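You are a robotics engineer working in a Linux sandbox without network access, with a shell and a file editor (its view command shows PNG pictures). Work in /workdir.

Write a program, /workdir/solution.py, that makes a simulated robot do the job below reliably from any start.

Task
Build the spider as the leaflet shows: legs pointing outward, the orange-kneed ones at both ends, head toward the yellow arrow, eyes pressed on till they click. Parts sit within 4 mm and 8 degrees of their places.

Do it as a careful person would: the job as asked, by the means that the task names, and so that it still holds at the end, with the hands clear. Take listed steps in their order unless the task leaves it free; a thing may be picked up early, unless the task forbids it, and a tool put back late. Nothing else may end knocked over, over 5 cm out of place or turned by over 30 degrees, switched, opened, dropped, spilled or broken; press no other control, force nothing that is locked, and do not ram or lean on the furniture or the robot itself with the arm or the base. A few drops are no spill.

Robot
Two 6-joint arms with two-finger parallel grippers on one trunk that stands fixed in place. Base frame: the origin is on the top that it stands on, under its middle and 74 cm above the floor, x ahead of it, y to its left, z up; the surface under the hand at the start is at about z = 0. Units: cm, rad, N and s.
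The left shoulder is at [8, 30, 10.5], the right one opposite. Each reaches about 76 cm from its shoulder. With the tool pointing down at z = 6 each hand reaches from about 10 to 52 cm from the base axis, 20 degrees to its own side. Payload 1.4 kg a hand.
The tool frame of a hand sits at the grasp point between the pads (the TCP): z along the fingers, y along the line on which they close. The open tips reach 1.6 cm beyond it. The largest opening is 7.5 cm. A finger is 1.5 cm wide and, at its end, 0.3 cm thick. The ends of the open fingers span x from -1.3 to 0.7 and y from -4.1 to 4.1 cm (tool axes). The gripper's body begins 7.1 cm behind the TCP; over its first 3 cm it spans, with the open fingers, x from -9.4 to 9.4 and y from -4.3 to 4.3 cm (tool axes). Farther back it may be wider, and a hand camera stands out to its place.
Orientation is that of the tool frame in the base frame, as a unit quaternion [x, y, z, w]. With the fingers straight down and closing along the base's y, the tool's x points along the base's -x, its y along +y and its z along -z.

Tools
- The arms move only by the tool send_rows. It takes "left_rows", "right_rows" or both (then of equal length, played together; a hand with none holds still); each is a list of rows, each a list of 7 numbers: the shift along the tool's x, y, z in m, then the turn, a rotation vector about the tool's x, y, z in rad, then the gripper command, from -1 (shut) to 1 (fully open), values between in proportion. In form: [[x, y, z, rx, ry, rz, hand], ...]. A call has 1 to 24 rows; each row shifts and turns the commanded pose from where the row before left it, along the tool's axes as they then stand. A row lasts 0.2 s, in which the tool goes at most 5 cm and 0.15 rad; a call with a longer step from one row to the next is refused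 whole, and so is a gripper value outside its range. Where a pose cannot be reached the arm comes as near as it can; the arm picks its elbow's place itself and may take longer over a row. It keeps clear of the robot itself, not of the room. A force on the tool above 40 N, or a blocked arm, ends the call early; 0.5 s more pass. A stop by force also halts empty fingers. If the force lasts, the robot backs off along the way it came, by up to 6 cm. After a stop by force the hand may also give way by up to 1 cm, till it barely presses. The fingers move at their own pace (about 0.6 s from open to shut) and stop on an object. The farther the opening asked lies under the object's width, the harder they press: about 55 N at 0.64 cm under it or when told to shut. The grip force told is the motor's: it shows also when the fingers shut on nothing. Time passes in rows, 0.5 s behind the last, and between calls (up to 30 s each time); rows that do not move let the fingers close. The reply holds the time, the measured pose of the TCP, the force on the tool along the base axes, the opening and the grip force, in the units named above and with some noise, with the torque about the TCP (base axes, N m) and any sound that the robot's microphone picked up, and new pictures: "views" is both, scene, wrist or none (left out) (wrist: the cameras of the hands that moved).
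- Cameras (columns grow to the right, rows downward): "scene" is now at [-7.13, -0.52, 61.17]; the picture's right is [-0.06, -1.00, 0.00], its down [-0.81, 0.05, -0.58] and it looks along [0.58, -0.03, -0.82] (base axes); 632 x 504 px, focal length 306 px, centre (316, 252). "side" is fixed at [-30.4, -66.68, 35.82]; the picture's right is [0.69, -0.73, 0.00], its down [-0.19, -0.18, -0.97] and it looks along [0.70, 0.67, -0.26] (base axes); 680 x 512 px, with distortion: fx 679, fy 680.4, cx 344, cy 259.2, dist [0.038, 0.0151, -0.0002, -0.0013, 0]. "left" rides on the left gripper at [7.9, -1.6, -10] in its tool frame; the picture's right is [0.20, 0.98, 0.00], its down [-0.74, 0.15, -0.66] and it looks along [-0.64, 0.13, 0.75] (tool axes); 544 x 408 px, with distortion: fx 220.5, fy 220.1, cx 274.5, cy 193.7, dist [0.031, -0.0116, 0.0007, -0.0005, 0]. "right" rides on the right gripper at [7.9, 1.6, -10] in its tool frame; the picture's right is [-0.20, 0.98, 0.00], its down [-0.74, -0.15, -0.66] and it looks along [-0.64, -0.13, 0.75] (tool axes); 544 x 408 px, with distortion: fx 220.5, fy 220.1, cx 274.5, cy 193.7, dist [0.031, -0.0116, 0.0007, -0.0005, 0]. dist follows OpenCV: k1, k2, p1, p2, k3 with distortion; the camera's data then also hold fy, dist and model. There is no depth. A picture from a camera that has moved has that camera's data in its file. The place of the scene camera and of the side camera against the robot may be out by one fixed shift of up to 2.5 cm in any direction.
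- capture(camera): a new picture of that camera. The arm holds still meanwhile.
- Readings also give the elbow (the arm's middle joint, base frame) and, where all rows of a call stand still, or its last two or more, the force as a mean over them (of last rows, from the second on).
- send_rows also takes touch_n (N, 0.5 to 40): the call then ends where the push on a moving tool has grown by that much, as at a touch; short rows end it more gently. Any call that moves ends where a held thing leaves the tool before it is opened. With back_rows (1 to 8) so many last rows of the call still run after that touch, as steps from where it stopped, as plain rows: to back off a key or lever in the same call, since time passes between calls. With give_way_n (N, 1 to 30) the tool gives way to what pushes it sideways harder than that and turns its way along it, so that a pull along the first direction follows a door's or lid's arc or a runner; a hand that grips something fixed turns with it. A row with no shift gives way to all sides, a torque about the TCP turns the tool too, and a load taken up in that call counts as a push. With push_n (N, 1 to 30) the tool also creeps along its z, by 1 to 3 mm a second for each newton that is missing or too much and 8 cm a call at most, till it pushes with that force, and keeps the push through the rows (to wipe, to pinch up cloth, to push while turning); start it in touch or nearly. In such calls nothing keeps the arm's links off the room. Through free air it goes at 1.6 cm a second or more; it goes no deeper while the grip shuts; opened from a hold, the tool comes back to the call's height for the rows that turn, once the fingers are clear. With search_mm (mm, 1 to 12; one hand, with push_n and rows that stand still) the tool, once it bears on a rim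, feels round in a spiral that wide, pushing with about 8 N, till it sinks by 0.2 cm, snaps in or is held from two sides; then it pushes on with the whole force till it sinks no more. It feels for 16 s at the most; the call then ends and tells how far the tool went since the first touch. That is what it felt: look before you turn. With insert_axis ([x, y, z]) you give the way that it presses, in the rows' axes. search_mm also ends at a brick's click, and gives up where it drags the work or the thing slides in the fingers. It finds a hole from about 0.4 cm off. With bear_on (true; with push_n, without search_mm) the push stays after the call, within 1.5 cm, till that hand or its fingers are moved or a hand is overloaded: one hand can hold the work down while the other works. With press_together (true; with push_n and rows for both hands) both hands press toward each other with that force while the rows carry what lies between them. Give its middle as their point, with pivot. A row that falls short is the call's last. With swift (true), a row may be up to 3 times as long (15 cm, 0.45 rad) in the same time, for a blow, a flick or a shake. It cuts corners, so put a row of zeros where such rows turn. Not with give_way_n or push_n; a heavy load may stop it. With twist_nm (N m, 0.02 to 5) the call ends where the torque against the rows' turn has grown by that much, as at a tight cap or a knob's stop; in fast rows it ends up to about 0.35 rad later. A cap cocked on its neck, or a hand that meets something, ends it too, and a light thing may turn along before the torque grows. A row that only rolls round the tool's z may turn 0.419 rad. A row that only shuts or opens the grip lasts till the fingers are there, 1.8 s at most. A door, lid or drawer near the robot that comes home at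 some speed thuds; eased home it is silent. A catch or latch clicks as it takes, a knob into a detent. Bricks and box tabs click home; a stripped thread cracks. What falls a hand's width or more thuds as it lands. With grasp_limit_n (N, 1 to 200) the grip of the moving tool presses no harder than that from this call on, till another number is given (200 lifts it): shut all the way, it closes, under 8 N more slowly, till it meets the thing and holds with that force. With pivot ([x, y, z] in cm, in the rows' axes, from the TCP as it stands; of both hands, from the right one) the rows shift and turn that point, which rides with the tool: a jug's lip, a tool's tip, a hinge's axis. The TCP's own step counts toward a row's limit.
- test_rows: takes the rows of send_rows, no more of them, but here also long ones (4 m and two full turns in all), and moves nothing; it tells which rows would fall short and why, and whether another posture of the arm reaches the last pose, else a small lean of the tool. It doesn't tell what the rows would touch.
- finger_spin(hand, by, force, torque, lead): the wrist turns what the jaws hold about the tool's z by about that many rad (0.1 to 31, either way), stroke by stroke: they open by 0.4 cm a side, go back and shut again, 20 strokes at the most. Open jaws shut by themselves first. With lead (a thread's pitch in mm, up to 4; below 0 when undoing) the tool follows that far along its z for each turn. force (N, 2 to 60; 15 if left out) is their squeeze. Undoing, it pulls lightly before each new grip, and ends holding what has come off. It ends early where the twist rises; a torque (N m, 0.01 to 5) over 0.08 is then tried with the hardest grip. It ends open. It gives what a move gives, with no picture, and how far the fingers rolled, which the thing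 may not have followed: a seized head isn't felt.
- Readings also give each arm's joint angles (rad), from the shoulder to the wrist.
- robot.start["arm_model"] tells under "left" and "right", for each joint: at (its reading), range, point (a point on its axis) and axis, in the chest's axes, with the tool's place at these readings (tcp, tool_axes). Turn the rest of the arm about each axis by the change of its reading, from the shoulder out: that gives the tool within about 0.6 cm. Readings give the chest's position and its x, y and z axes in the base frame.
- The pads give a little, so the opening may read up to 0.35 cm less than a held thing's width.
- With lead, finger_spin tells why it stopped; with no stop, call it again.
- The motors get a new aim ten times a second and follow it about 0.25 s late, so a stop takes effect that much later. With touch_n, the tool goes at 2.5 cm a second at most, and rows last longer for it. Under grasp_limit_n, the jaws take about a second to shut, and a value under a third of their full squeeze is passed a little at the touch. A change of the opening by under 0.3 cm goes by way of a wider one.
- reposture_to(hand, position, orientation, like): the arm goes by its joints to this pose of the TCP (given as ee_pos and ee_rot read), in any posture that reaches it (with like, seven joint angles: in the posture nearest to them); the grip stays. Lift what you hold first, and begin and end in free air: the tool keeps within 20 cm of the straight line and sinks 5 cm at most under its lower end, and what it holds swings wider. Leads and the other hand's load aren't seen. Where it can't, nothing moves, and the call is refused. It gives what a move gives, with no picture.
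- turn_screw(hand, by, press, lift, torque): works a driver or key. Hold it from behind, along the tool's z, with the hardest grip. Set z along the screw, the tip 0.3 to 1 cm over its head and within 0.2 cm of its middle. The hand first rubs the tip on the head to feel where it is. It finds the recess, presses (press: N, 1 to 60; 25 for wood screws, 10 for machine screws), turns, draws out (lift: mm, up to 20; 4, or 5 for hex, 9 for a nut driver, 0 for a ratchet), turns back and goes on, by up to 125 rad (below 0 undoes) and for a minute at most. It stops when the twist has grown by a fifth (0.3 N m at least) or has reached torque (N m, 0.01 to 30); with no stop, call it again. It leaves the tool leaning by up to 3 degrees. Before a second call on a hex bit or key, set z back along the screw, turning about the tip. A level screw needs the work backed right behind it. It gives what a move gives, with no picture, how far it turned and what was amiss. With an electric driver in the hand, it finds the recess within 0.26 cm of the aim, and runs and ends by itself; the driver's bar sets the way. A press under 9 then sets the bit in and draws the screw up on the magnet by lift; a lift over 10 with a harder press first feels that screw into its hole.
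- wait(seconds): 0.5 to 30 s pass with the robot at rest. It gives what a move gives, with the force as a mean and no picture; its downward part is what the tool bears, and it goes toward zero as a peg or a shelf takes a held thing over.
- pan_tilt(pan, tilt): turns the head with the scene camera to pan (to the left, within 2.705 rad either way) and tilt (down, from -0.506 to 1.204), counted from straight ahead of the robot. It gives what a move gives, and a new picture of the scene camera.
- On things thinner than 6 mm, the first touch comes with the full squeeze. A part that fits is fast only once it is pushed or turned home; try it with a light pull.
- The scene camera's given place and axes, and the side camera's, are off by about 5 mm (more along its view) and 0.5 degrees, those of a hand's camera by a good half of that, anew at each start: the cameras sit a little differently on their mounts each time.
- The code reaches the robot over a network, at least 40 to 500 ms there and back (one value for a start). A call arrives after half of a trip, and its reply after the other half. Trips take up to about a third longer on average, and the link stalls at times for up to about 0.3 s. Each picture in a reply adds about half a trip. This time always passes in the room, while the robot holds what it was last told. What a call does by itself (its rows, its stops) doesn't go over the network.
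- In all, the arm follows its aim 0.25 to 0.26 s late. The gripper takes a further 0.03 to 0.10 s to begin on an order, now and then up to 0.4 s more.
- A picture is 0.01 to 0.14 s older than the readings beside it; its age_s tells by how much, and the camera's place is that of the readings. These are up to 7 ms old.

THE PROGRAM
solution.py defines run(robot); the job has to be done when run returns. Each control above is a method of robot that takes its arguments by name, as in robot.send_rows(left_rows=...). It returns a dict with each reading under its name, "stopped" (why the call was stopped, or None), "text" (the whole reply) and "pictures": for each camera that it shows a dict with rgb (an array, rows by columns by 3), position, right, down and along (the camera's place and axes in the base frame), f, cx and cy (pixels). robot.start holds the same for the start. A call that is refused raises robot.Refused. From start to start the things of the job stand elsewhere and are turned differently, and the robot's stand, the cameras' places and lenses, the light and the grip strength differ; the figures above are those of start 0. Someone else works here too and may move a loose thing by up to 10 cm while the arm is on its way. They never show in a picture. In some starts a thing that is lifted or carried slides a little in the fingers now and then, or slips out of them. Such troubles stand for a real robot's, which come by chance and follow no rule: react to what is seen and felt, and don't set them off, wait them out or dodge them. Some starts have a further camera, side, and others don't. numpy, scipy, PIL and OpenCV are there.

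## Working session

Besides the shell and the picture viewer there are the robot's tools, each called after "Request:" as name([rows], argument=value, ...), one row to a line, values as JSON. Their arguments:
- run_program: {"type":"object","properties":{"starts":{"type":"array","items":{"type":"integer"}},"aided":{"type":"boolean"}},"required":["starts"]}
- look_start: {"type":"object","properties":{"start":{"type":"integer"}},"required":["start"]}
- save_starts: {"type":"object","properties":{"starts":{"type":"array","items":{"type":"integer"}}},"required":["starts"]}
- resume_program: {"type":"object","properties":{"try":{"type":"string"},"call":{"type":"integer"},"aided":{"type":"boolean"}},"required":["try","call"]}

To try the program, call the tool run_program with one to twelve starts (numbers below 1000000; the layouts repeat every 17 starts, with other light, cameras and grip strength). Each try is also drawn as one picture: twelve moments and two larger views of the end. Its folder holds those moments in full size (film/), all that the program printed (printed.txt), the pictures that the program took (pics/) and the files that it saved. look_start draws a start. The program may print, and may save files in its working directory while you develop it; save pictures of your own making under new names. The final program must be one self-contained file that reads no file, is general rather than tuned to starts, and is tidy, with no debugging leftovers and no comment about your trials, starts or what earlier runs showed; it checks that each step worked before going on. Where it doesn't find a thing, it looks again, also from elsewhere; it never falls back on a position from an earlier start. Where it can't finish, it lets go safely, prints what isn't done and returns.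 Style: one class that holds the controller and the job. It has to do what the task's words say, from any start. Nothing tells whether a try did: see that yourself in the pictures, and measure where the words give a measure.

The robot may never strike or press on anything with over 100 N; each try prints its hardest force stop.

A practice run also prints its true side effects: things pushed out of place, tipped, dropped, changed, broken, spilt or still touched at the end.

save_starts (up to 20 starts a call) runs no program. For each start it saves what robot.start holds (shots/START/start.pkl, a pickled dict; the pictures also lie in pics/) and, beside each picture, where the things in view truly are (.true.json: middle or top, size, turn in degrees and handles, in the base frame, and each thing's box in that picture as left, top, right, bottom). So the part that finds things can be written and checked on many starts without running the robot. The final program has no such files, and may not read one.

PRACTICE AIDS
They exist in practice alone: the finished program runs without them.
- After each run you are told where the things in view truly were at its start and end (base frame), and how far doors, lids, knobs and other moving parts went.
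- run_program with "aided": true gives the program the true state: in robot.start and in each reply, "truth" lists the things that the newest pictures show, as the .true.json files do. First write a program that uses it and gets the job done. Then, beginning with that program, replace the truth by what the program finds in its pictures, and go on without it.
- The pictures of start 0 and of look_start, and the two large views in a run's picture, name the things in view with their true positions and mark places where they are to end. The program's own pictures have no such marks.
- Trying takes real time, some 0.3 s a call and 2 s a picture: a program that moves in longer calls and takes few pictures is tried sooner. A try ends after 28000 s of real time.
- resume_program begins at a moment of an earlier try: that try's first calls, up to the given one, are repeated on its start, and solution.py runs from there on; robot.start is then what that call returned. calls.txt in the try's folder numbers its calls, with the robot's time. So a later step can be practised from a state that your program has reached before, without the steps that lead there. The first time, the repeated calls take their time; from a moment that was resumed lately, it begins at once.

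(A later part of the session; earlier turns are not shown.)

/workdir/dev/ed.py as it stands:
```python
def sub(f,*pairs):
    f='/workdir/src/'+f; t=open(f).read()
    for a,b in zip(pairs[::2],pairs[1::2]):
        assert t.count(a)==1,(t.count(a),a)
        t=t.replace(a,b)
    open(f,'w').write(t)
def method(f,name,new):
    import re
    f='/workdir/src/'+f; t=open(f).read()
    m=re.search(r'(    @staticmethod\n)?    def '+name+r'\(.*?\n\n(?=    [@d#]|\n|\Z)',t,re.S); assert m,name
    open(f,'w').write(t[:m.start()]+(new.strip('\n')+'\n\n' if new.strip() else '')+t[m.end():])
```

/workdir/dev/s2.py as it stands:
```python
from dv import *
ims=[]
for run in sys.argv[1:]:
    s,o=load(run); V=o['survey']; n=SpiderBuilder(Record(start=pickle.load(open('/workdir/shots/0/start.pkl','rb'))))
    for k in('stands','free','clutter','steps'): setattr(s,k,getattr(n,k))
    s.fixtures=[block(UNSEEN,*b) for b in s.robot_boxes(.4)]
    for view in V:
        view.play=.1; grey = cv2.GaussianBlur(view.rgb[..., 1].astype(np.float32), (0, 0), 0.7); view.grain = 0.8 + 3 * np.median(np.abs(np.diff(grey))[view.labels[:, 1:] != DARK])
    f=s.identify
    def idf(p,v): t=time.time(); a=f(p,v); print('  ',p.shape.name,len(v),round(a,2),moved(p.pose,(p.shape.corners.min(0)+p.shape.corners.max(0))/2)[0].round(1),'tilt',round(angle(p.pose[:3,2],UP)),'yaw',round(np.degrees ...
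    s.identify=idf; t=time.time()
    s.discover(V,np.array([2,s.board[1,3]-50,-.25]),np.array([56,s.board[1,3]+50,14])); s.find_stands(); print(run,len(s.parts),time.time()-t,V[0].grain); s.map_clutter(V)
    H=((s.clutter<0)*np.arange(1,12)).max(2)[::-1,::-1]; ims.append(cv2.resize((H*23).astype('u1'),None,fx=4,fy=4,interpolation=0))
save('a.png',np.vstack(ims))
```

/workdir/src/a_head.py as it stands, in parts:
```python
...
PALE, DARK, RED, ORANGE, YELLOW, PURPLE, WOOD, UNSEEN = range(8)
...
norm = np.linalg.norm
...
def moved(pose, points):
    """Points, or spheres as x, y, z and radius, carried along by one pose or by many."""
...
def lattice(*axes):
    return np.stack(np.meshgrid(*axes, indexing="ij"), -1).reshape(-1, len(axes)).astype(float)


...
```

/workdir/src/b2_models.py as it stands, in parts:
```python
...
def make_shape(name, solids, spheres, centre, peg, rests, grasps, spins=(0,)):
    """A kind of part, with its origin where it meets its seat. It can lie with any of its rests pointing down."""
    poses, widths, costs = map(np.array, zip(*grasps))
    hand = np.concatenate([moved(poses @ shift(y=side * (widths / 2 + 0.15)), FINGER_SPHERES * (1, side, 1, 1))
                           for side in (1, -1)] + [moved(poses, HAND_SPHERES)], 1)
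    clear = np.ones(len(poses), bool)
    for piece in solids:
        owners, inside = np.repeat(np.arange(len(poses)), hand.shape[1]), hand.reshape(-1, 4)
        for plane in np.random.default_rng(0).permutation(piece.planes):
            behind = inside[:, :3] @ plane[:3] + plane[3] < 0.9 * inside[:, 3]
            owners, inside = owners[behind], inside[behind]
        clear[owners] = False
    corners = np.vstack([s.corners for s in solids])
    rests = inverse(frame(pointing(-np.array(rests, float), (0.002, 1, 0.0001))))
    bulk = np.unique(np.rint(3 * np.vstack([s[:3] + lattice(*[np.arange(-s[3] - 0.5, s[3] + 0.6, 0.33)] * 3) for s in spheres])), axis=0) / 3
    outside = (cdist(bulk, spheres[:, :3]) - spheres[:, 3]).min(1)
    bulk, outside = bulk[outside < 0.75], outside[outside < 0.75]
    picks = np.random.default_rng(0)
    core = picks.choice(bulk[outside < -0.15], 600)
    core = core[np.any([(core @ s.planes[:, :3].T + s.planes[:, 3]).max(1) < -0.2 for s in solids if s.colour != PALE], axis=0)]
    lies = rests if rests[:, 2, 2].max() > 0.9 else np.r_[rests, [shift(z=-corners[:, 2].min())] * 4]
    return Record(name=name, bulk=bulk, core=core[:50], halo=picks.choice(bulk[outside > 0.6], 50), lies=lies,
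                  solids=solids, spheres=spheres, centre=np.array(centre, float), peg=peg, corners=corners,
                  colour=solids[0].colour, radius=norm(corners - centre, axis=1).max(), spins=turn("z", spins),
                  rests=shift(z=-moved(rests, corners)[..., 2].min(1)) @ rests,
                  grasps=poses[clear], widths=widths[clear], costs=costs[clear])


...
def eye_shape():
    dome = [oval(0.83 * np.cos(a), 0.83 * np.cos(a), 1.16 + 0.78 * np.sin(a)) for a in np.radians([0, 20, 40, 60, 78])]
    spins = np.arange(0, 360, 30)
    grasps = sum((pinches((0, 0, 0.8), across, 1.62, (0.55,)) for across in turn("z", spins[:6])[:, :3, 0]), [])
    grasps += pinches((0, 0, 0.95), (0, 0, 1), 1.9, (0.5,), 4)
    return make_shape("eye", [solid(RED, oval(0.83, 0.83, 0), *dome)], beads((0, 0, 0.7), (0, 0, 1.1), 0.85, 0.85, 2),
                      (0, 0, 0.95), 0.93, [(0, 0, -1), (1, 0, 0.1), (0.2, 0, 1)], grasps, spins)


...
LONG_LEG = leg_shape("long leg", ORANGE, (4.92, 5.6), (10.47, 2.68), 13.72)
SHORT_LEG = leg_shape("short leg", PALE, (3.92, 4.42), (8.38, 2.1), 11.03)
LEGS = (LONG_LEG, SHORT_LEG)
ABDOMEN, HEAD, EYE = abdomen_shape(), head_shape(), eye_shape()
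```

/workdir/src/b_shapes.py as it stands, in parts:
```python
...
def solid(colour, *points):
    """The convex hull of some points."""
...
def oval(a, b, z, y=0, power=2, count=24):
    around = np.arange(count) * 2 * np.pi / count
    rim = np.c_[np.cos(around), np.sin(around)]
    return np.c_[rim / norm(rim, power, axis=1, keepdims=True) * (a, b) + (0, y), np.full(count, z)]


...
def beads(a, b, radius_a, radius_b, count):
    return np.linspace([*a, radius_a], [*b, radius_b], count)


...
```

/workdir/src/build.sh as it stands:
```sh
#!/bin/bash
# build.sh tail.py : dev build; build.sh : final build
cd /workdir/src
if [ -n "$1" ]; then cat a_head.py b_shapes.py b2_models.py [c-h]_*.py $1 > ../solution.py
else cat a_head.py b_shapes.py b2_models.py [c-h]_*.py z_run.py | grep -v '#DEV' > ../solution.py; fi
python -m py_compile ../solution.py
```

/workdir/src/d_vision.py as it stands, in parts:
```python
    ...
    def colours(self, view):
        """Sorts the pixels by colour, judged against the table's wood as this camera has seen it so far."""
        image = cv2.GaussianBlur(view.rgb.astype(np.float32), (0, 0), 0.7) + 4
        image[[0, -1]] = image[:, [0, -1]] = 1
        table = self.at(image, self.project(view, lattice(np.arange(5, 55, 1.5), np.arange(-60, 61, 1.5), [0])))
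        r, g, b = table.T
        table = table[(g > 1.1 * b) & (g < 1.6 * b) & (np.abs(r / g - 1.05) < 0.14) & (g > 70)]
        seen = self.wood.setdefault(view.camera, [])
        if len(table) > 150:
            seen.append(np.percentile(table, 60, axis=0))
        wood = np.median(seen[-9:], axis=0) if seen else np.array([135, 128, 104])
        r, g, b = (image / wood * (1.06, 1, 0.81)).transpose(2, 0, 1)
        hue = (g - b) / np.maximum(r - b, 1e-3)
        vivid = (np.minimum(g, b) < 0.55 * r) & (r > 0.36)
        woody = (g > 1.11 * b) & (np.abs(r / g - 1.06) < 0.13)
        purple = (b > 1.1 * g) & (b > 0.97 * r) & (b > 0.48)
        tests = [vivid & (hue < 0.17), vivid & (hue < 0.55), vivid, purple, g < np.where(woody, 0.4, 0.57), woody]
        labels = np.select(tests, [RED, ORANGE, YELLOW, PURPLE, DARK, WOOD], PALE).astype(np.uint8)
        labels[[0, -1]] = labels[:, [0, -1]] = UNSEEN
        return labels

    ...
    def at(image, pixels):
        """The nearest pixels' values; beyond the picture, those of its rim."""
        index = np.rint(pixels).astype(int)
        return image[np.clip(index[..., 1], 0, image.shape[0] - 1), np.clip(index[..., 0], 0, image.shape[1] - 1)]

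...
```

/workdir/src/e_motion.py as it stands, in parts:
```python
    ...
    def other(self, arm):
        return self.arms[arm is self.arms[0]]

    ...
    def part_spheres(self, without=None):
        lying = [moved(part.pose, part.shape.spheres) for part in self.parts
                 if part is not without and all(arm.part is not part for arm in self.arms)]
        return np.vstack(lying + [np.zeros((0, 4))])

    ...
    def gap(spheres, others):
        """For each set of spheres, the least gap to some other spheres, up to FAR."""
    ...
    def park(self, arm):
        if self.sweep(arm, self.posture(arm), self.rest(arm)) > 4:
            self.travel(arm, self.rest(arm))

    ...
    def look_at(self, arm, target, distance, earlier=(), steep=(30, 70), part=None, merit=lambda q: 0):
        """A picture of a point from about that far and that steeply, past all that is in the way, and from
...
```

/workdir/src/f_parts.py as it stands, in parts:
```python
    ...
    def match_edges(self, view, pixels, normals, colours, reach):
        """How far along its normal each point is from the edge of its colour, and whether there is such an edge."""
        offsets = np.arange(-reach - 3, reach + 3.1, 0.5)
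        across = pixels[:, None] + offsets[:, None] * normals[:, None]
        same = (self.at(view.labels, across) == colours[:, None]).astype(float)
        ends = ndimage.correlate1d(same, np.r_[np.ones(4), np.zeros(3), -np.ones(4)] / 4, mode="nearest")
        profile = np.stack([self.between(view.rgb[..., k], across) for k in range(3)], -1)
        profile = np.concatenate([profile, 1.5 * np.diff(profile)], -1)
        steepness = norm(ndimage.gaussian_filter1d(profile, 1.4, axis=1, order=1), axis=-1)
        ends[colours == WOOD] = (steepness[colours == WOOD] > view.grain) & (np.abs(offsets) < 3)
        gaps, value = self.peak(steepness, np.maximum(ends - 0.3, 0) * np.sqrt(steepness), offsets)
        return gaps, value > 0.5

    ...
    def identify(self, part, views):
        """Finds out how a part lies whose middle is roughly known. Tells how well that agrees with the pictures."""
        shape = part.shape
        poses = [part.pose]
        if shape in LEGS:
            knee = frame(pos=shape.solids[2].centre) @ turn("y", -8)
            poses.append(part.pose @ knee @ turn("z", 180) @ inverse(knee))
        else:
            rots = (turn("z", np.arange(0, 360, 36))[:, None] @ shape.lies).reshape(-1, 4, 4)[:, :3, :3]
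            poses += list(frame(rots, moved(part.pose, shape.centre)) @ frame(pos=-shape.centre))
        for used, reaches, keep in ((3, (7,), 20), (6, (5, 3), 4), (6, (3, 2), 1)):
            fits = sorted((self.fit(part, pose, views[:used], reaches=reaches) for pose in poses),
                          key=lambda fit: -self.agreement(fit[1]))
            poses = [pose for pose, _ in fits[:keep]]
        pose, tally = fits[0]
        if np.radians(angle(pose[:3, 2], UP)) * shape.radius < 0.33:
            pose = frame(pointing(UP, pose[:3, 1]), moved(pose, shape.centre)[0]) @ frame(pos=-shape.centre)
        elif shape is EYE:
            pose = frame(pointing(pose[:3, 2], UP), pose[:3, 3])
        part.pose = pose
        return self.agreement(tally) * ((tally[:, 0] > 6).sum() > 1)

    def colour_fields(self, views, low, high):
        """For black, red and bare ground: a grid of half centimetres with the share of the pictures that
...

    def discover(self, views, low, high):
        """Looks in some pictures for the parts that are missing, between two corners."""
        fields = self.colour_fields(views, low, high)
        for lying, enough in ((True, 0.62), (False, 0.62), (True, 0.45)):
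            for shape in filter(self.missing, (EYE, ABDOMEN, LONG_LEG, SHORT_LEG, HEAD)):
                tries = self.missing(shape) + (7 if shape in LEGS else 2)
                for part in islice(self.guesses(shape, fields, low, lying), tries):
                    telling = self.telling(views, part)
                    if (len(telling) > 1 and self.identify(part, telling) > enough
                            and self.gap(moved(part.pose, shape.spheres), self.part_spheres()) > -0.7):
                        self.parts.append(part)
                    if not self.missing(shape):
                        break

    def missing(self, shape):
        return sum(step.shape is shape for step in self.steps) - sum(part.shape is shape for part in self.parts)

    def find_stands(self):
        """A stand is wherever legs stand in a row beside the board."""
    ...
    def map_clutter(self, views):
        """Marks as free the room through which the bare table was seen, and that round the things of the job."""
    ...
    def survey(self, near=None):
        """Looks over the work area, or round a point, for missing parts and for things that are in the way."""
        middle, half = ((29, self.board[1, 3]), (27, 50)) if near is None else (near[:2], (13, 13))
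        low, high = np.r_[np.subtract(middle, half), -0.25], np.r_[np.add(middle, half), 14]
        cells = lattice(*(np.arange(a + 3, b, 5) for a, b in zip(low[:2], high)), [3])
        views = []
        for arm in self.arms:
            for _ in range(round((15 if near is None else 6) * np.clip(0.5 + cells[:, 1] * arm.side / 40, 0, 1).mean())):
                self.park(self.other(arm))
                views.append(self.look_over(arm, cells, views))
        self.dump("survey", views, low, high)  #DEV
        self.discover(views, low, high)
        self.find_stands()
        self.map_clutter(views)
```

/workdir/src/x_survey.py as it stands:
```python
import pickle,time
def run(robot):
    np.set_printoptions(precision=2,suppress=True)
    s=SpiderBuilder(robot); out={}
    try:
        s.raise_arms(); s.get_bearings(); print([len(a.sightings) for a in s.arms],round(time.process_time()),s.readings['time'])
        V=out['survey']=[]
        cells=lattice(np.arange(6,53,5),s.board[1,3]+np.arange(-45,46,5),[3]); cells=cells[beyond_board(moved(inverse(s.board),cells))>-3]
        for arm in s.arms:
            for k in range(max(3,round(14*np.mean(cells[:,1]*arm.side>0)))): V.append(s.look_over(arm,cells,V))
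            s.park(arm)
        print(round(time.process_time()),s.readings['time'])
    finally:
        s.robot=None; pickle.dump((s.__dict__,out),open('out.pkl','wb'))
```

View /workdir/tmp/a.png

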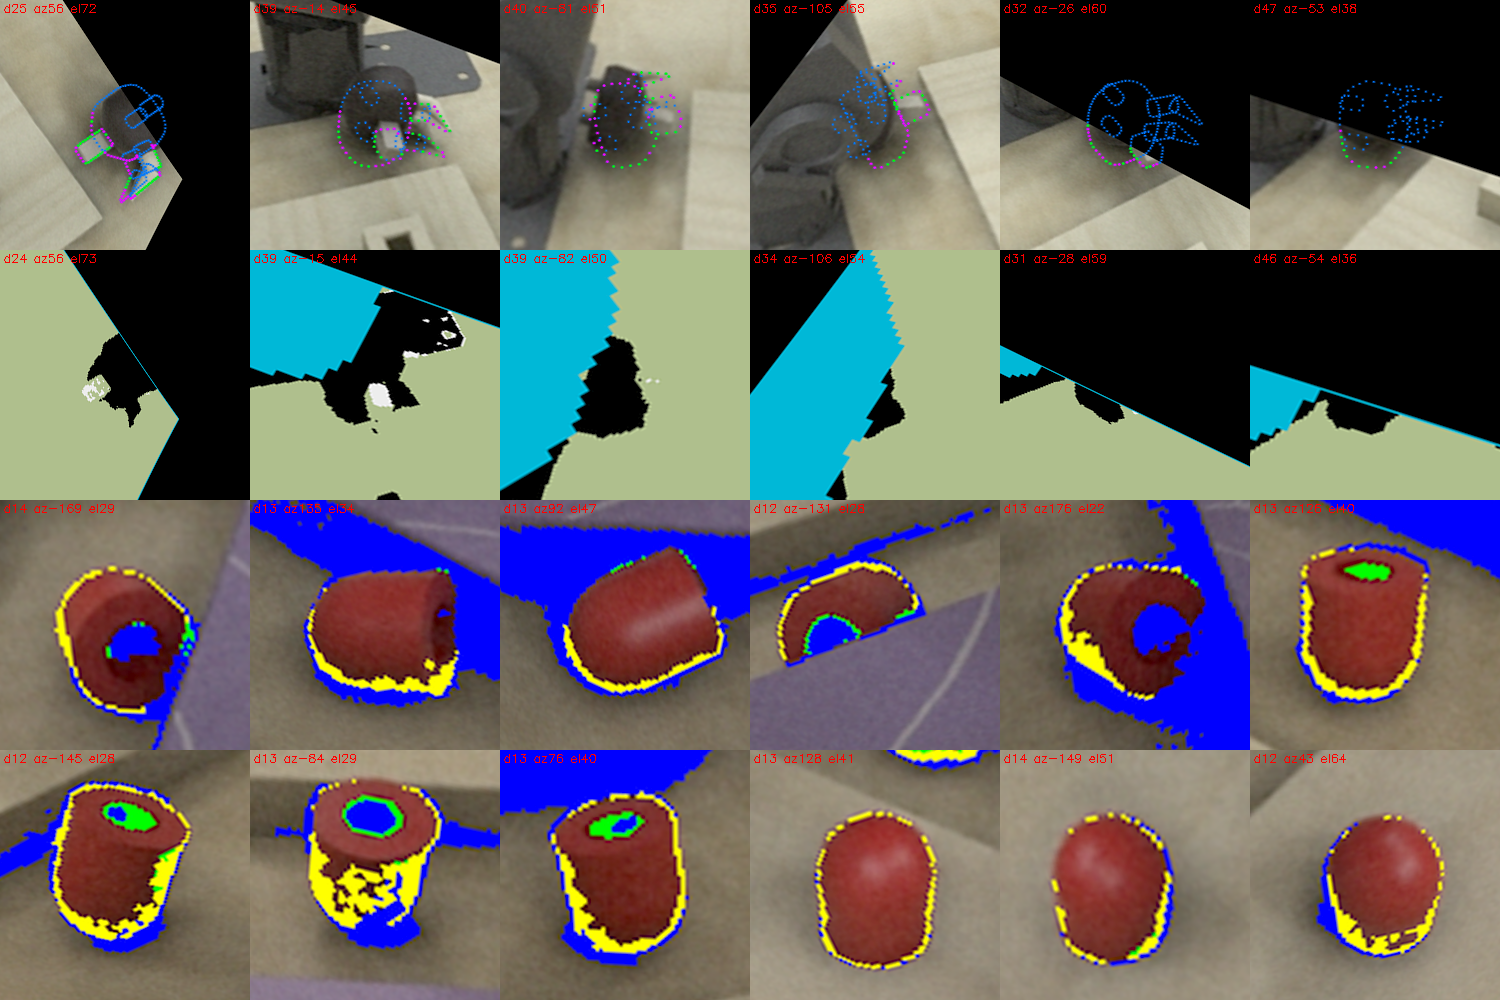

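```bash
cd /workdir/dev; python - <<'E'
from ed import *
sub('d_vision.py','''        vivid = (np.minimum(g, b) < 0.55 * r) & (r > 0.36)
''','''        hollow = r < 0.62 * cv2.morphologyEx(r, cv2.MORPH_CLOSE, np.ones((17, 17)))
        vivid = (np.minimum(g, b) < 0.55 * r) & (r > np.where(hue < 0.17, 0.28, 0.36)) & ~hollow
''','''        tests = [vivid & (hue < 0.17), vivid & (hue < 0.55), vivid, purple, g < np.where(woody, 0.4, 0.57), woody]
''','''        lit = 1.0 * (woody & (g > 0.27))
        light = (cv2.blur(g * lit, (25, 25)) + 0.02) / (cv2.blur(lit, (25, 25)) + 0.02)
        dark = g < np.where(woody, np.clip(0.6 * light, 0.29, 0.4), 0.57)
        tests = [vivid & (hue < 0.17), vivid & (hue < 0.55), vivid, purple, dark, woody]
''')
sub('f_parts.py','''        same = (self.at(view.labels, across) == colours[:, None]).astype(float)
''','''        labels, wanted = self.at(view.labels, across), colours[:, None]
        same = 1.0 * ((labels == wanted) | (labels == ORANGE) & (wanted == RED))
''','''        self.discover(views, low, high)
        self.find_stands()
        self.map_clutter(views)
''','''        for lying, closely in ((True, False), (False, False), (True, True), (False, True)):
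            self.discover(views, low, high, lying, closely)
            self.find_stands()
            self.map_clutter(views)
            if len(self.parts) == len(self.steps):
                return
''')
method('f_parts.py','discover','''
    def discover(self, views, low, high, lying, closely):
        """Looks in some pictures for the missing parts between two corners, and closely at doubtful ones if asked."""
        for shape in filter(self.missing, (EYE, ABDOMEN, LONG_LEG, SHORT_LEG, HEAD)):
            guesses = self.guesses(shape, self.colour_fields(views, low, high), low, lying)
            for part in islice(guesses, self.missing(shape) + (6 if shape in LEGS and not closely else 2)):
                telling = self.telling(views, part)
                agreement = self.identify(part, telling) if telling else 0
                if self.gap(moved(part.pose, shape.spheres), self.part_spheres()) > -0.7 and (
                        agreement > 0.62 or closely and agreement > 0.2 and self.study(part)):
                    self.parts.append(part)
                if not self.missing(shape):
                    break

    def study(self, part):
        """Looks closely at a part from several sides. Tells whether it is there."""
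        middle = moved(part.pose, part.shape.centre)[0]
        arm = min(self.arms, key=lambda arm: norm(arm.base - middle))
        self.park(self.other(arm))
        views = []
        for count, enough in ((3, 0.72), (5, 0.5)):
            while len(views) < count:
                views.append(self.look_at(arm, middle, 10.5 + 1.3 * part.shape.radius, views, (35, 55), part))
            trial = Record(**vars(part))
            self.dump("study", views, part)  #DEV
            part.studied = self.identify(part, views) > enough
            if part.studied:
                break
            part.pose = trial.pose
        return part.studied
''')
sub('f_parts.py','''            trial = Record(**vars(part))
''','','part.pose = trial.pose','part.pose = pose','''        middle = moved(part.pose, part.shape.centre)[0]
        arm =''','''        pose, middle = part.pose, moved(part.pose, part.shape.centre)[0]
        arm =''')
sub('b2_models.py','''    return make_shape("eye", [solid(RED, oval(0.83, 0.83, 0), *dome)], beads((0, 0, 0.7), (0, 0, 1.1), 0.85, 0.85, 2),
''','''    solids = [solid(RED, oval(0.83, 0.83, 0), *dome), solid(DARK, oval(0.42, 0.42, -0.01), oval(0.42, 0.42, 0.01))]
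    return make_shape("eye", solids, beads((0, 0, 0.7), (0, 0, 1.1), 0.85, 0.85, 2),
''','''    bulk = np.unique(np.rint(3 * np.vstack([s[:3] + lattice(*[np.arange(-s[3] - 0.5, s[3] + 0.6, 0.33)] * 3) for s in spheres])), axis=0) / 3
''','''    bulk = lattice(*(np.arange(low - 1.2, high + 1.3, 0.33) for low, high in zip(corners.min(0), corners.max(0))))
''','bulk[outside < 0.75], outside[outside < 0.75]','bulk[outside < 1.3], outside[outside < 1.3]','bulk[outside > 0.6]','bulk[np.abs(outside - 0.7) < 0.1]')
E
../src/build.sh x_survey.py; sed -i 's/^    s.discover(\(.*\)14\]));/    [s.discover(\114]),L,False) for L in(1,0)];/; s/        view.play=.1;/        view.labels=s.colours(view); view.clear=np.where(view.clear==UNSEEN,view.clear,view.labels); view.play=.1;/' s2.py
OMP_NUM_THREADS=1 python s2.py 014_start20 014_start26  013_start29 013_start20 | grep -v "leg 6 0.[78]"
```

```text
   eye 6 0.73 [25.1 22.1  2.1] tilt 0 yaw 97 0.7s
   eye 3 0.59 [28.3 16.2  0.9] tilt 102 yaw 116 0.4s
   eye 6 0.8 [25.1 22.1  2. ] tilt 0 yaw 59 0.7s
   eye 6 0.81 [25.1 22.1  2. ] tilt 0 yaw 158 0.7s
   abdomen 6 0.89 [ 30.4 -31.4   5.1] tilt 0 yaw 15 3.2s
   head 6 0.4 [13.6 33.5  1.6] tilt 94 yaw -55 2.1s
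   head 6 0.21 [ 44.5 -48.9   4.4] tilt 50 yaw 71 1.8s
   head 6 0.29 [ 47.8 -44.3   0.8] tilt 36 yaw 100 1.9s
   eye 3 0.59 [28.3 16.2  0.9] tilt 103 yaw 117 0.5s
   eye 3 0.58 [28.1 16.1  1. ] tilt 57 yaw -71 0.5s
   eye 4 0.65 [28.3 16.2  0.8] tilt 103 yaw 116 0.6s
   head 6 0.43 [13.6 33.5  1.6] tilt 93 yaw -60 2.1s
   head 6 0.23 [ 43.4 -48.    6.2] tilt 122 yaw -55 1.9s
   head 6 0.28 [ 47.8 -44.    0.8] tilt 67 yaw 126 1.8s
014_start20 11 26.66315507888794 4.289361
   eye 4 0.65 [17.8 60.5  1.2] tilt 0 yaw -4 0.5s
   eye 6 0.66 [29.8 60.2  1. ] tilt 0 yaw -20 0.6s
   abdomen 6 0.87 [13.3 -2.9  4. ] tilt 0 yaw -65 3.4s
   head 4 0.69 [ 7.3 70.8  2.2] tilt 151 yaw 112 1.6s
014_start26 12 11.992775440216064 2.9452178
   eye 6 0.69 [28.1 21.   2.2] tilt 0 yaw -90 0.7s
   eye 5 0.53 [34.  26.5  2. ] tilt 116 yaw -136 0.6s
   eye 4 0.56 [33.8 26.4  2.4] tilt 30 yaw 3 0.5s
   eye 6 0.56 [34.  26.4  2.3] tilt 35 yaw 25 0.6s
   abdomen 6 0.19 [19.4 30.5  5.8] tilt 160 yaw -126 3.2s
   abdomen 4 0.22 [ 42.9 -26.8   6.8] tilt 75 yaw -148 2.4s
   abdomen 2 0.22 [ 46.6 -33.4   5.4] tilt 134 yaw -19 1.5s
   long leg 5 0.68 [ 43.9 -28.2   6.3] tilt 0 yaw -3 0.2s
   long leg 6 0.2 [ 44.2 -23.9   4. ] tilt 31 yaw -3 0.2s
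   long leg 4 0.19 [41.7 37.   8.7] tilt 59 yaw 94 0.1s
   long leg 6 0.08 [25.9 31.2  1.5] tilt 80 yaw 58 0.2s
   long leg 6 0.36 [42.5 29.7  4.7] tilt 0 yaw -2 0.2s
   long leg 5 0.71 [44.  25.5  6.3] tilt 0 yaw -1 0.1s
   long leg 6 0.26 [42.3 23.3  5.2] tilt 35 yaw 10 0.2s
   long leg 3 0.12 [ 41.6 -35.1   4.9] tilt 29 yaw 56 0.1s
   long leg 3 0.13 [ 45.9 -40.3   1. ] tilt 98 yaw -5 0.1s
   long leg 3 0.61 [ 43.5 -32.4   6.3] tilt 0 yaw -3 0.1s
   short leg 4 0.13 [35.8 33.4  4.3] tilt 44 yaw -27 0.1s
   short leg 6 0.12 [21.7 29.   2.6] tilt 15 yaw 80 0.2s
   short leg 5 0.76 [42.6 21.3  5.6] tilt 0 yaw -1 0.1s
   short leg 4 0.79 [42.7 29.8  5.7] tilt 0 yaw -1 0.1s
   short leg 3 0.67 [ 42.  -36.4   5.7] tilt 0 yaw -3 0.1s
   head 6 0.73 [21.  28.6  4. ] tilt 0 yaw -80 2.1s
   eye 5 0.51 [33.9 26.5  2. ] tilt 115 yaw -132 0.6s
   eye 4 0.65 [34.  26.3  2.2] tilt 0 yaw 102 0.5s
   abdomen 1 0.0 [ 16.3 -32.    3.8] tilt 178 yaw 142 1.1s
   abdomen 1 0.0 [ 15.2 -41.   16.8] tilt 103 yaw -34 1.7s
   abdomen 2 0.0 [ 16.3 -32.1   3.9] tilt 178 yaw 142 2.1s
   long leg 6 0.09 [34.  35.2  4.3] tilt 18 yaw 169 0.2s
   long leg 6 0.29 [32.1 14.7 -0.6] tilt 59 yaw -150 0.2s
   long leg 6 0.29 [ 27.6 -10.5   0.7] tilt 92 yaw -159 0.2s
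   long leg 3 0.14 [ 45.7 -42.6   3.4] tilt 150 yaw 22 0.1s
   long leg 3 0.0 [ 18.4 -32.4   6.9] tilt 126 yaw -105 0.1s
   long leg 1 0.0 [ 17.4 -37.7  11.4] tilt 123 yaw 44 0.1s
   long leg 5 0.17 [ 31.4 -18.1   5.8] tilt 84 yaw -73 0.2s
   long leg 5 0.0 [ 28.4 -24.3   8.7] tilt 88 yaw 5 0.2s
013_start29 9 26.850525856018066 3.9800727
   eye 5 0.55 [25.1 22.1  2.2] tilt 0 yaw -17 0.6s
   eye 6 0.42 [28.4 16.1  0.9] tilt 105 yaw 171 0.7s
   eye 4 0.53 [25.1 22.1  2.2] tilt 0 yaw 118 0.6s
   eye 4 0.59 [25.1 22.1  2.2] tilt 0 yaw 69 0.6s
   abdomen 6 0.8 [ 30.3 -31.5   5.1] tilt 0 yaw 15 3.2s
   long leg 5 0.8 [40.3 26.5  6.3] tilt 0 yaw 3 0.2s
   short leg 5 0.76 [38.8 30.6  5.6] tilt 0 yaw 2 0.2s
   short leg 5 0.78 [39.1 22.2  5.6] tilt 0 yaw 3 0.2s
   short leg 4 0.7 [ 42.5 -35.8   5.7] tilt 0 yaw -6 0.1s
   head 2 0.56 [13.6 33.4  1.9] tilt 81 yaw -117 1.1s
   head 4 0.0 [ 46.8 -45.8   1.8] tilt 148 yaw 157 1.5s
   head 3 0.0 [12.4 32.   2.9] tilt 97 yaw -44 1.6s
   eye 5 0.52 [25.  22.   2.2] tilt 39 yaw -168 0.8s
   eye 6 0.47 [28.4 16.1  0.8] tilt 105 yaw 174 0.8s
   eye 3 0.58 [28.3 16.2  0.8] tilt 103 yaw 114 0.5s
   eye 4 0.59 [25.1 22.1  2.2] tilt 0 yaw -17 0.6s
   head 3 0.6 [13.6 33.4  1.9] tilt 81 yaw -115 1.5s
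   head 4 0.25 [ 47.1 -45.2   2.4] tilt 148 yaw -93 1.6s
   head 3 0.0 [13.6 32.1  2.2] tilt 74 yaw 80 1.7s
013_start20 9 23.831430435180664 4.2207537
```

```bash
cd /workdir; ls -la src dev; wc -l src/*.py
```

```text
dev:
total 19280
drwxr-xr-x  2 agent agent     4096 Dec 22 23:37 .
drwxr-xr-x 10 agent agent     4096 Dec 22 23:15 ..
-rw-r--r--  1 agent agent     8442 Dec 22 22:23 C0.pkl
-rw-r--r--  1 agent agent     8442 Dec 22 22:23 C1.pkl
-rw-r--r--  1 agent agent     8442 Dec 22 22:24 C2.pkl
-rw-r--r--  1 agent agent     8442 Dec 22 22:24 C3.pkl
-rw-r--r--  1 agent agent     8442 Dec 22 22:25 C4.pkl
-rw-r--r--  1 agent agent     8442 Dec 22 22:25 C5.pkl
-rw-r--r--  1 agent agent 19483352 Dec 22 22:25 M.npy
-rw-r--r--  1 agent agent     2388 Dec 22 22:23 b1.py
-rw-r--r--  1 agent agent     1785 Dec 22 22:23 b2.py
-rw-r--r--  1 agent agent     2419 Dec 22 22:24 b3.py
-rw-r--r--  1 agent agent     1386 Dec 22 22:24 b4.py
-rw-r--r--  1 agent agent     2198 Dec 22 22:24 b5.py
-rw-r--r--  1 agent agent      974 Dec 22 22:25 b6.py
-rw-r--r--  1 agent agent     1535 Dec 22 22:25 b7.py
-rw-r--r--  1 agent agent     2421 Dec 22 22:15 base.py
-rw-r--r--  1 agent agent     1495 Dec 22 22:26 c1.py
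-rw-r--r--  1 agent agent     1201 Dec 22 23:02 c2.py
-rw-r--r--  1 agent agent     1038 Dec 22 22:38 cal0.py
-rw-r--r--  1 agent agent     1346 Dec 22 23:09 dv.py
-rw-r--r--  1 agent agent      826 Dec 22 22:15 e1.py
-rw-r--r--  1 agent agent     1053 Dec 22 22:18 e2.py
-rw-r--r--  1 agent agent     1421 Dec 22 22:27 e3.py
-rw-r--r--  1 agent agent     1552 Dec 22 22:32 e4.py
-rw-r--r--  1 agent agent     3424 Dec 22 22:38 e5.py
-rw-r--r--  1 agent agent      580 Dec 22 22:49 e6.py
-rw-r--r--  1 agent agent      486 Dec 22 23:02 ed.py
-rw-r--r--  1 agent agent     1647 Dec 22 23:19 fake.py
-rw-r--r--  1 agent agent     1651 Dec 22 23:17 k1.py
-rw-r--r--  1 agent agent      779 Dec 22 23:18 k2.py
-rw-r--r--  1 agent agent     2027 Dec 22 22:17 kin.py
-rw-r--r--  1 agent agent    11770 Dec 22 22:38 lib0.py
-rw-r--r--  1 agent agent     6218 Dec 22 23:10 m1.py
-rw-r--r--  1 agent agent     1296 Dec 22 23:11 m2.py
-rw-r--r--  1 agent agent     1257 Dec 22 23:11 m3.py
-rw-r--r--  1 agent agent     1370 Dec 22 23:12 m4.py
-rw-r--r--  1 agent agent     1778 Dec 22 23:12 m5.py
-rw-r--r--  1 agent agent      750 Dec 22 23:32 s1.py
-rw-r--r--  1 agent agent     1298 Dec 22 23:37 s2.py
-rw-r--r--  1 agent agent     1002 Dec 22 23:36 s3.py
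-rw-r--r--  1 agent agent      874 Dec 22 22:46 v1.py
-rw-r--r--  1 agent agent      202 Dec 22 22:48 v2.py
-rw-r--r--  1 agent agent     1145 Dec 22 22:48 v3.py
-rw-r--r--  1 agent agent     1065 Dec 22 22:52 v4.py
-rw-r--r--  1 agent agent     1222 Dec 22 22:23 vis0.py
-rw-r--r--  1 agent agent     1919 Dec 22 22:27 x2.py
-rw-r--r--  1 agent agent     3291 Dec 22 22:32 x3.py
-rw-r--r--  1 agent agent     2112 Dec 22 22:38 x4.py

src:
total 108
drwxr-xr-x  2 agent agent  4096 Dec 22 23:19 .
drwxr-xr-x 10 agent agent  4096 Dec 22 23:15 ..
-rw-r--r--  1 agent agent  4176 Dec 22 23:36 a_head.py
-rw-r--r--  1 agent agent  7576 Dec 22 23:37 b2_models.py
-rw-r--r--  1 agent agent  5094 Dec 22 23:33 b_shapes.py
-rwxr-xr-x  1 agent agent   312 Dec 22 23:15 build.sh
-rw-r--r--  1 agent agent   949 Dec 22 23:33 c_class.py
-rw-r--r--  1 agent agent 16864 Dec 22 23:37 d_vision.py
-rw-r--r--  1 agent agent 19271 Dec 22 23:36 e_motion.py
-rw-r--r--  1 agent agent 14448 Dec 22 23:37 f_parts.py
-rw-r--r--  1 agent agent  3395 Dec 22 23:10 x_collect.py
-rw-r--r--  1 agent agent  1739 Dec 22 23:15 x_map.py
-rw-r--r--  1 agent agent   736 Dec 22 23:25 x_survey.py
  109 src/a_head.py
  109 src/b2_models.py
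  105 src/b_shapes.py
   28 src/c_class.py
  273 src/d_vision.py
  328 src/e_motion.py
  230 src/f_parts.py
   56 src/x_collect.py
   29 src/x_map.py
   14 src/x_survey.py
 1281 total
```

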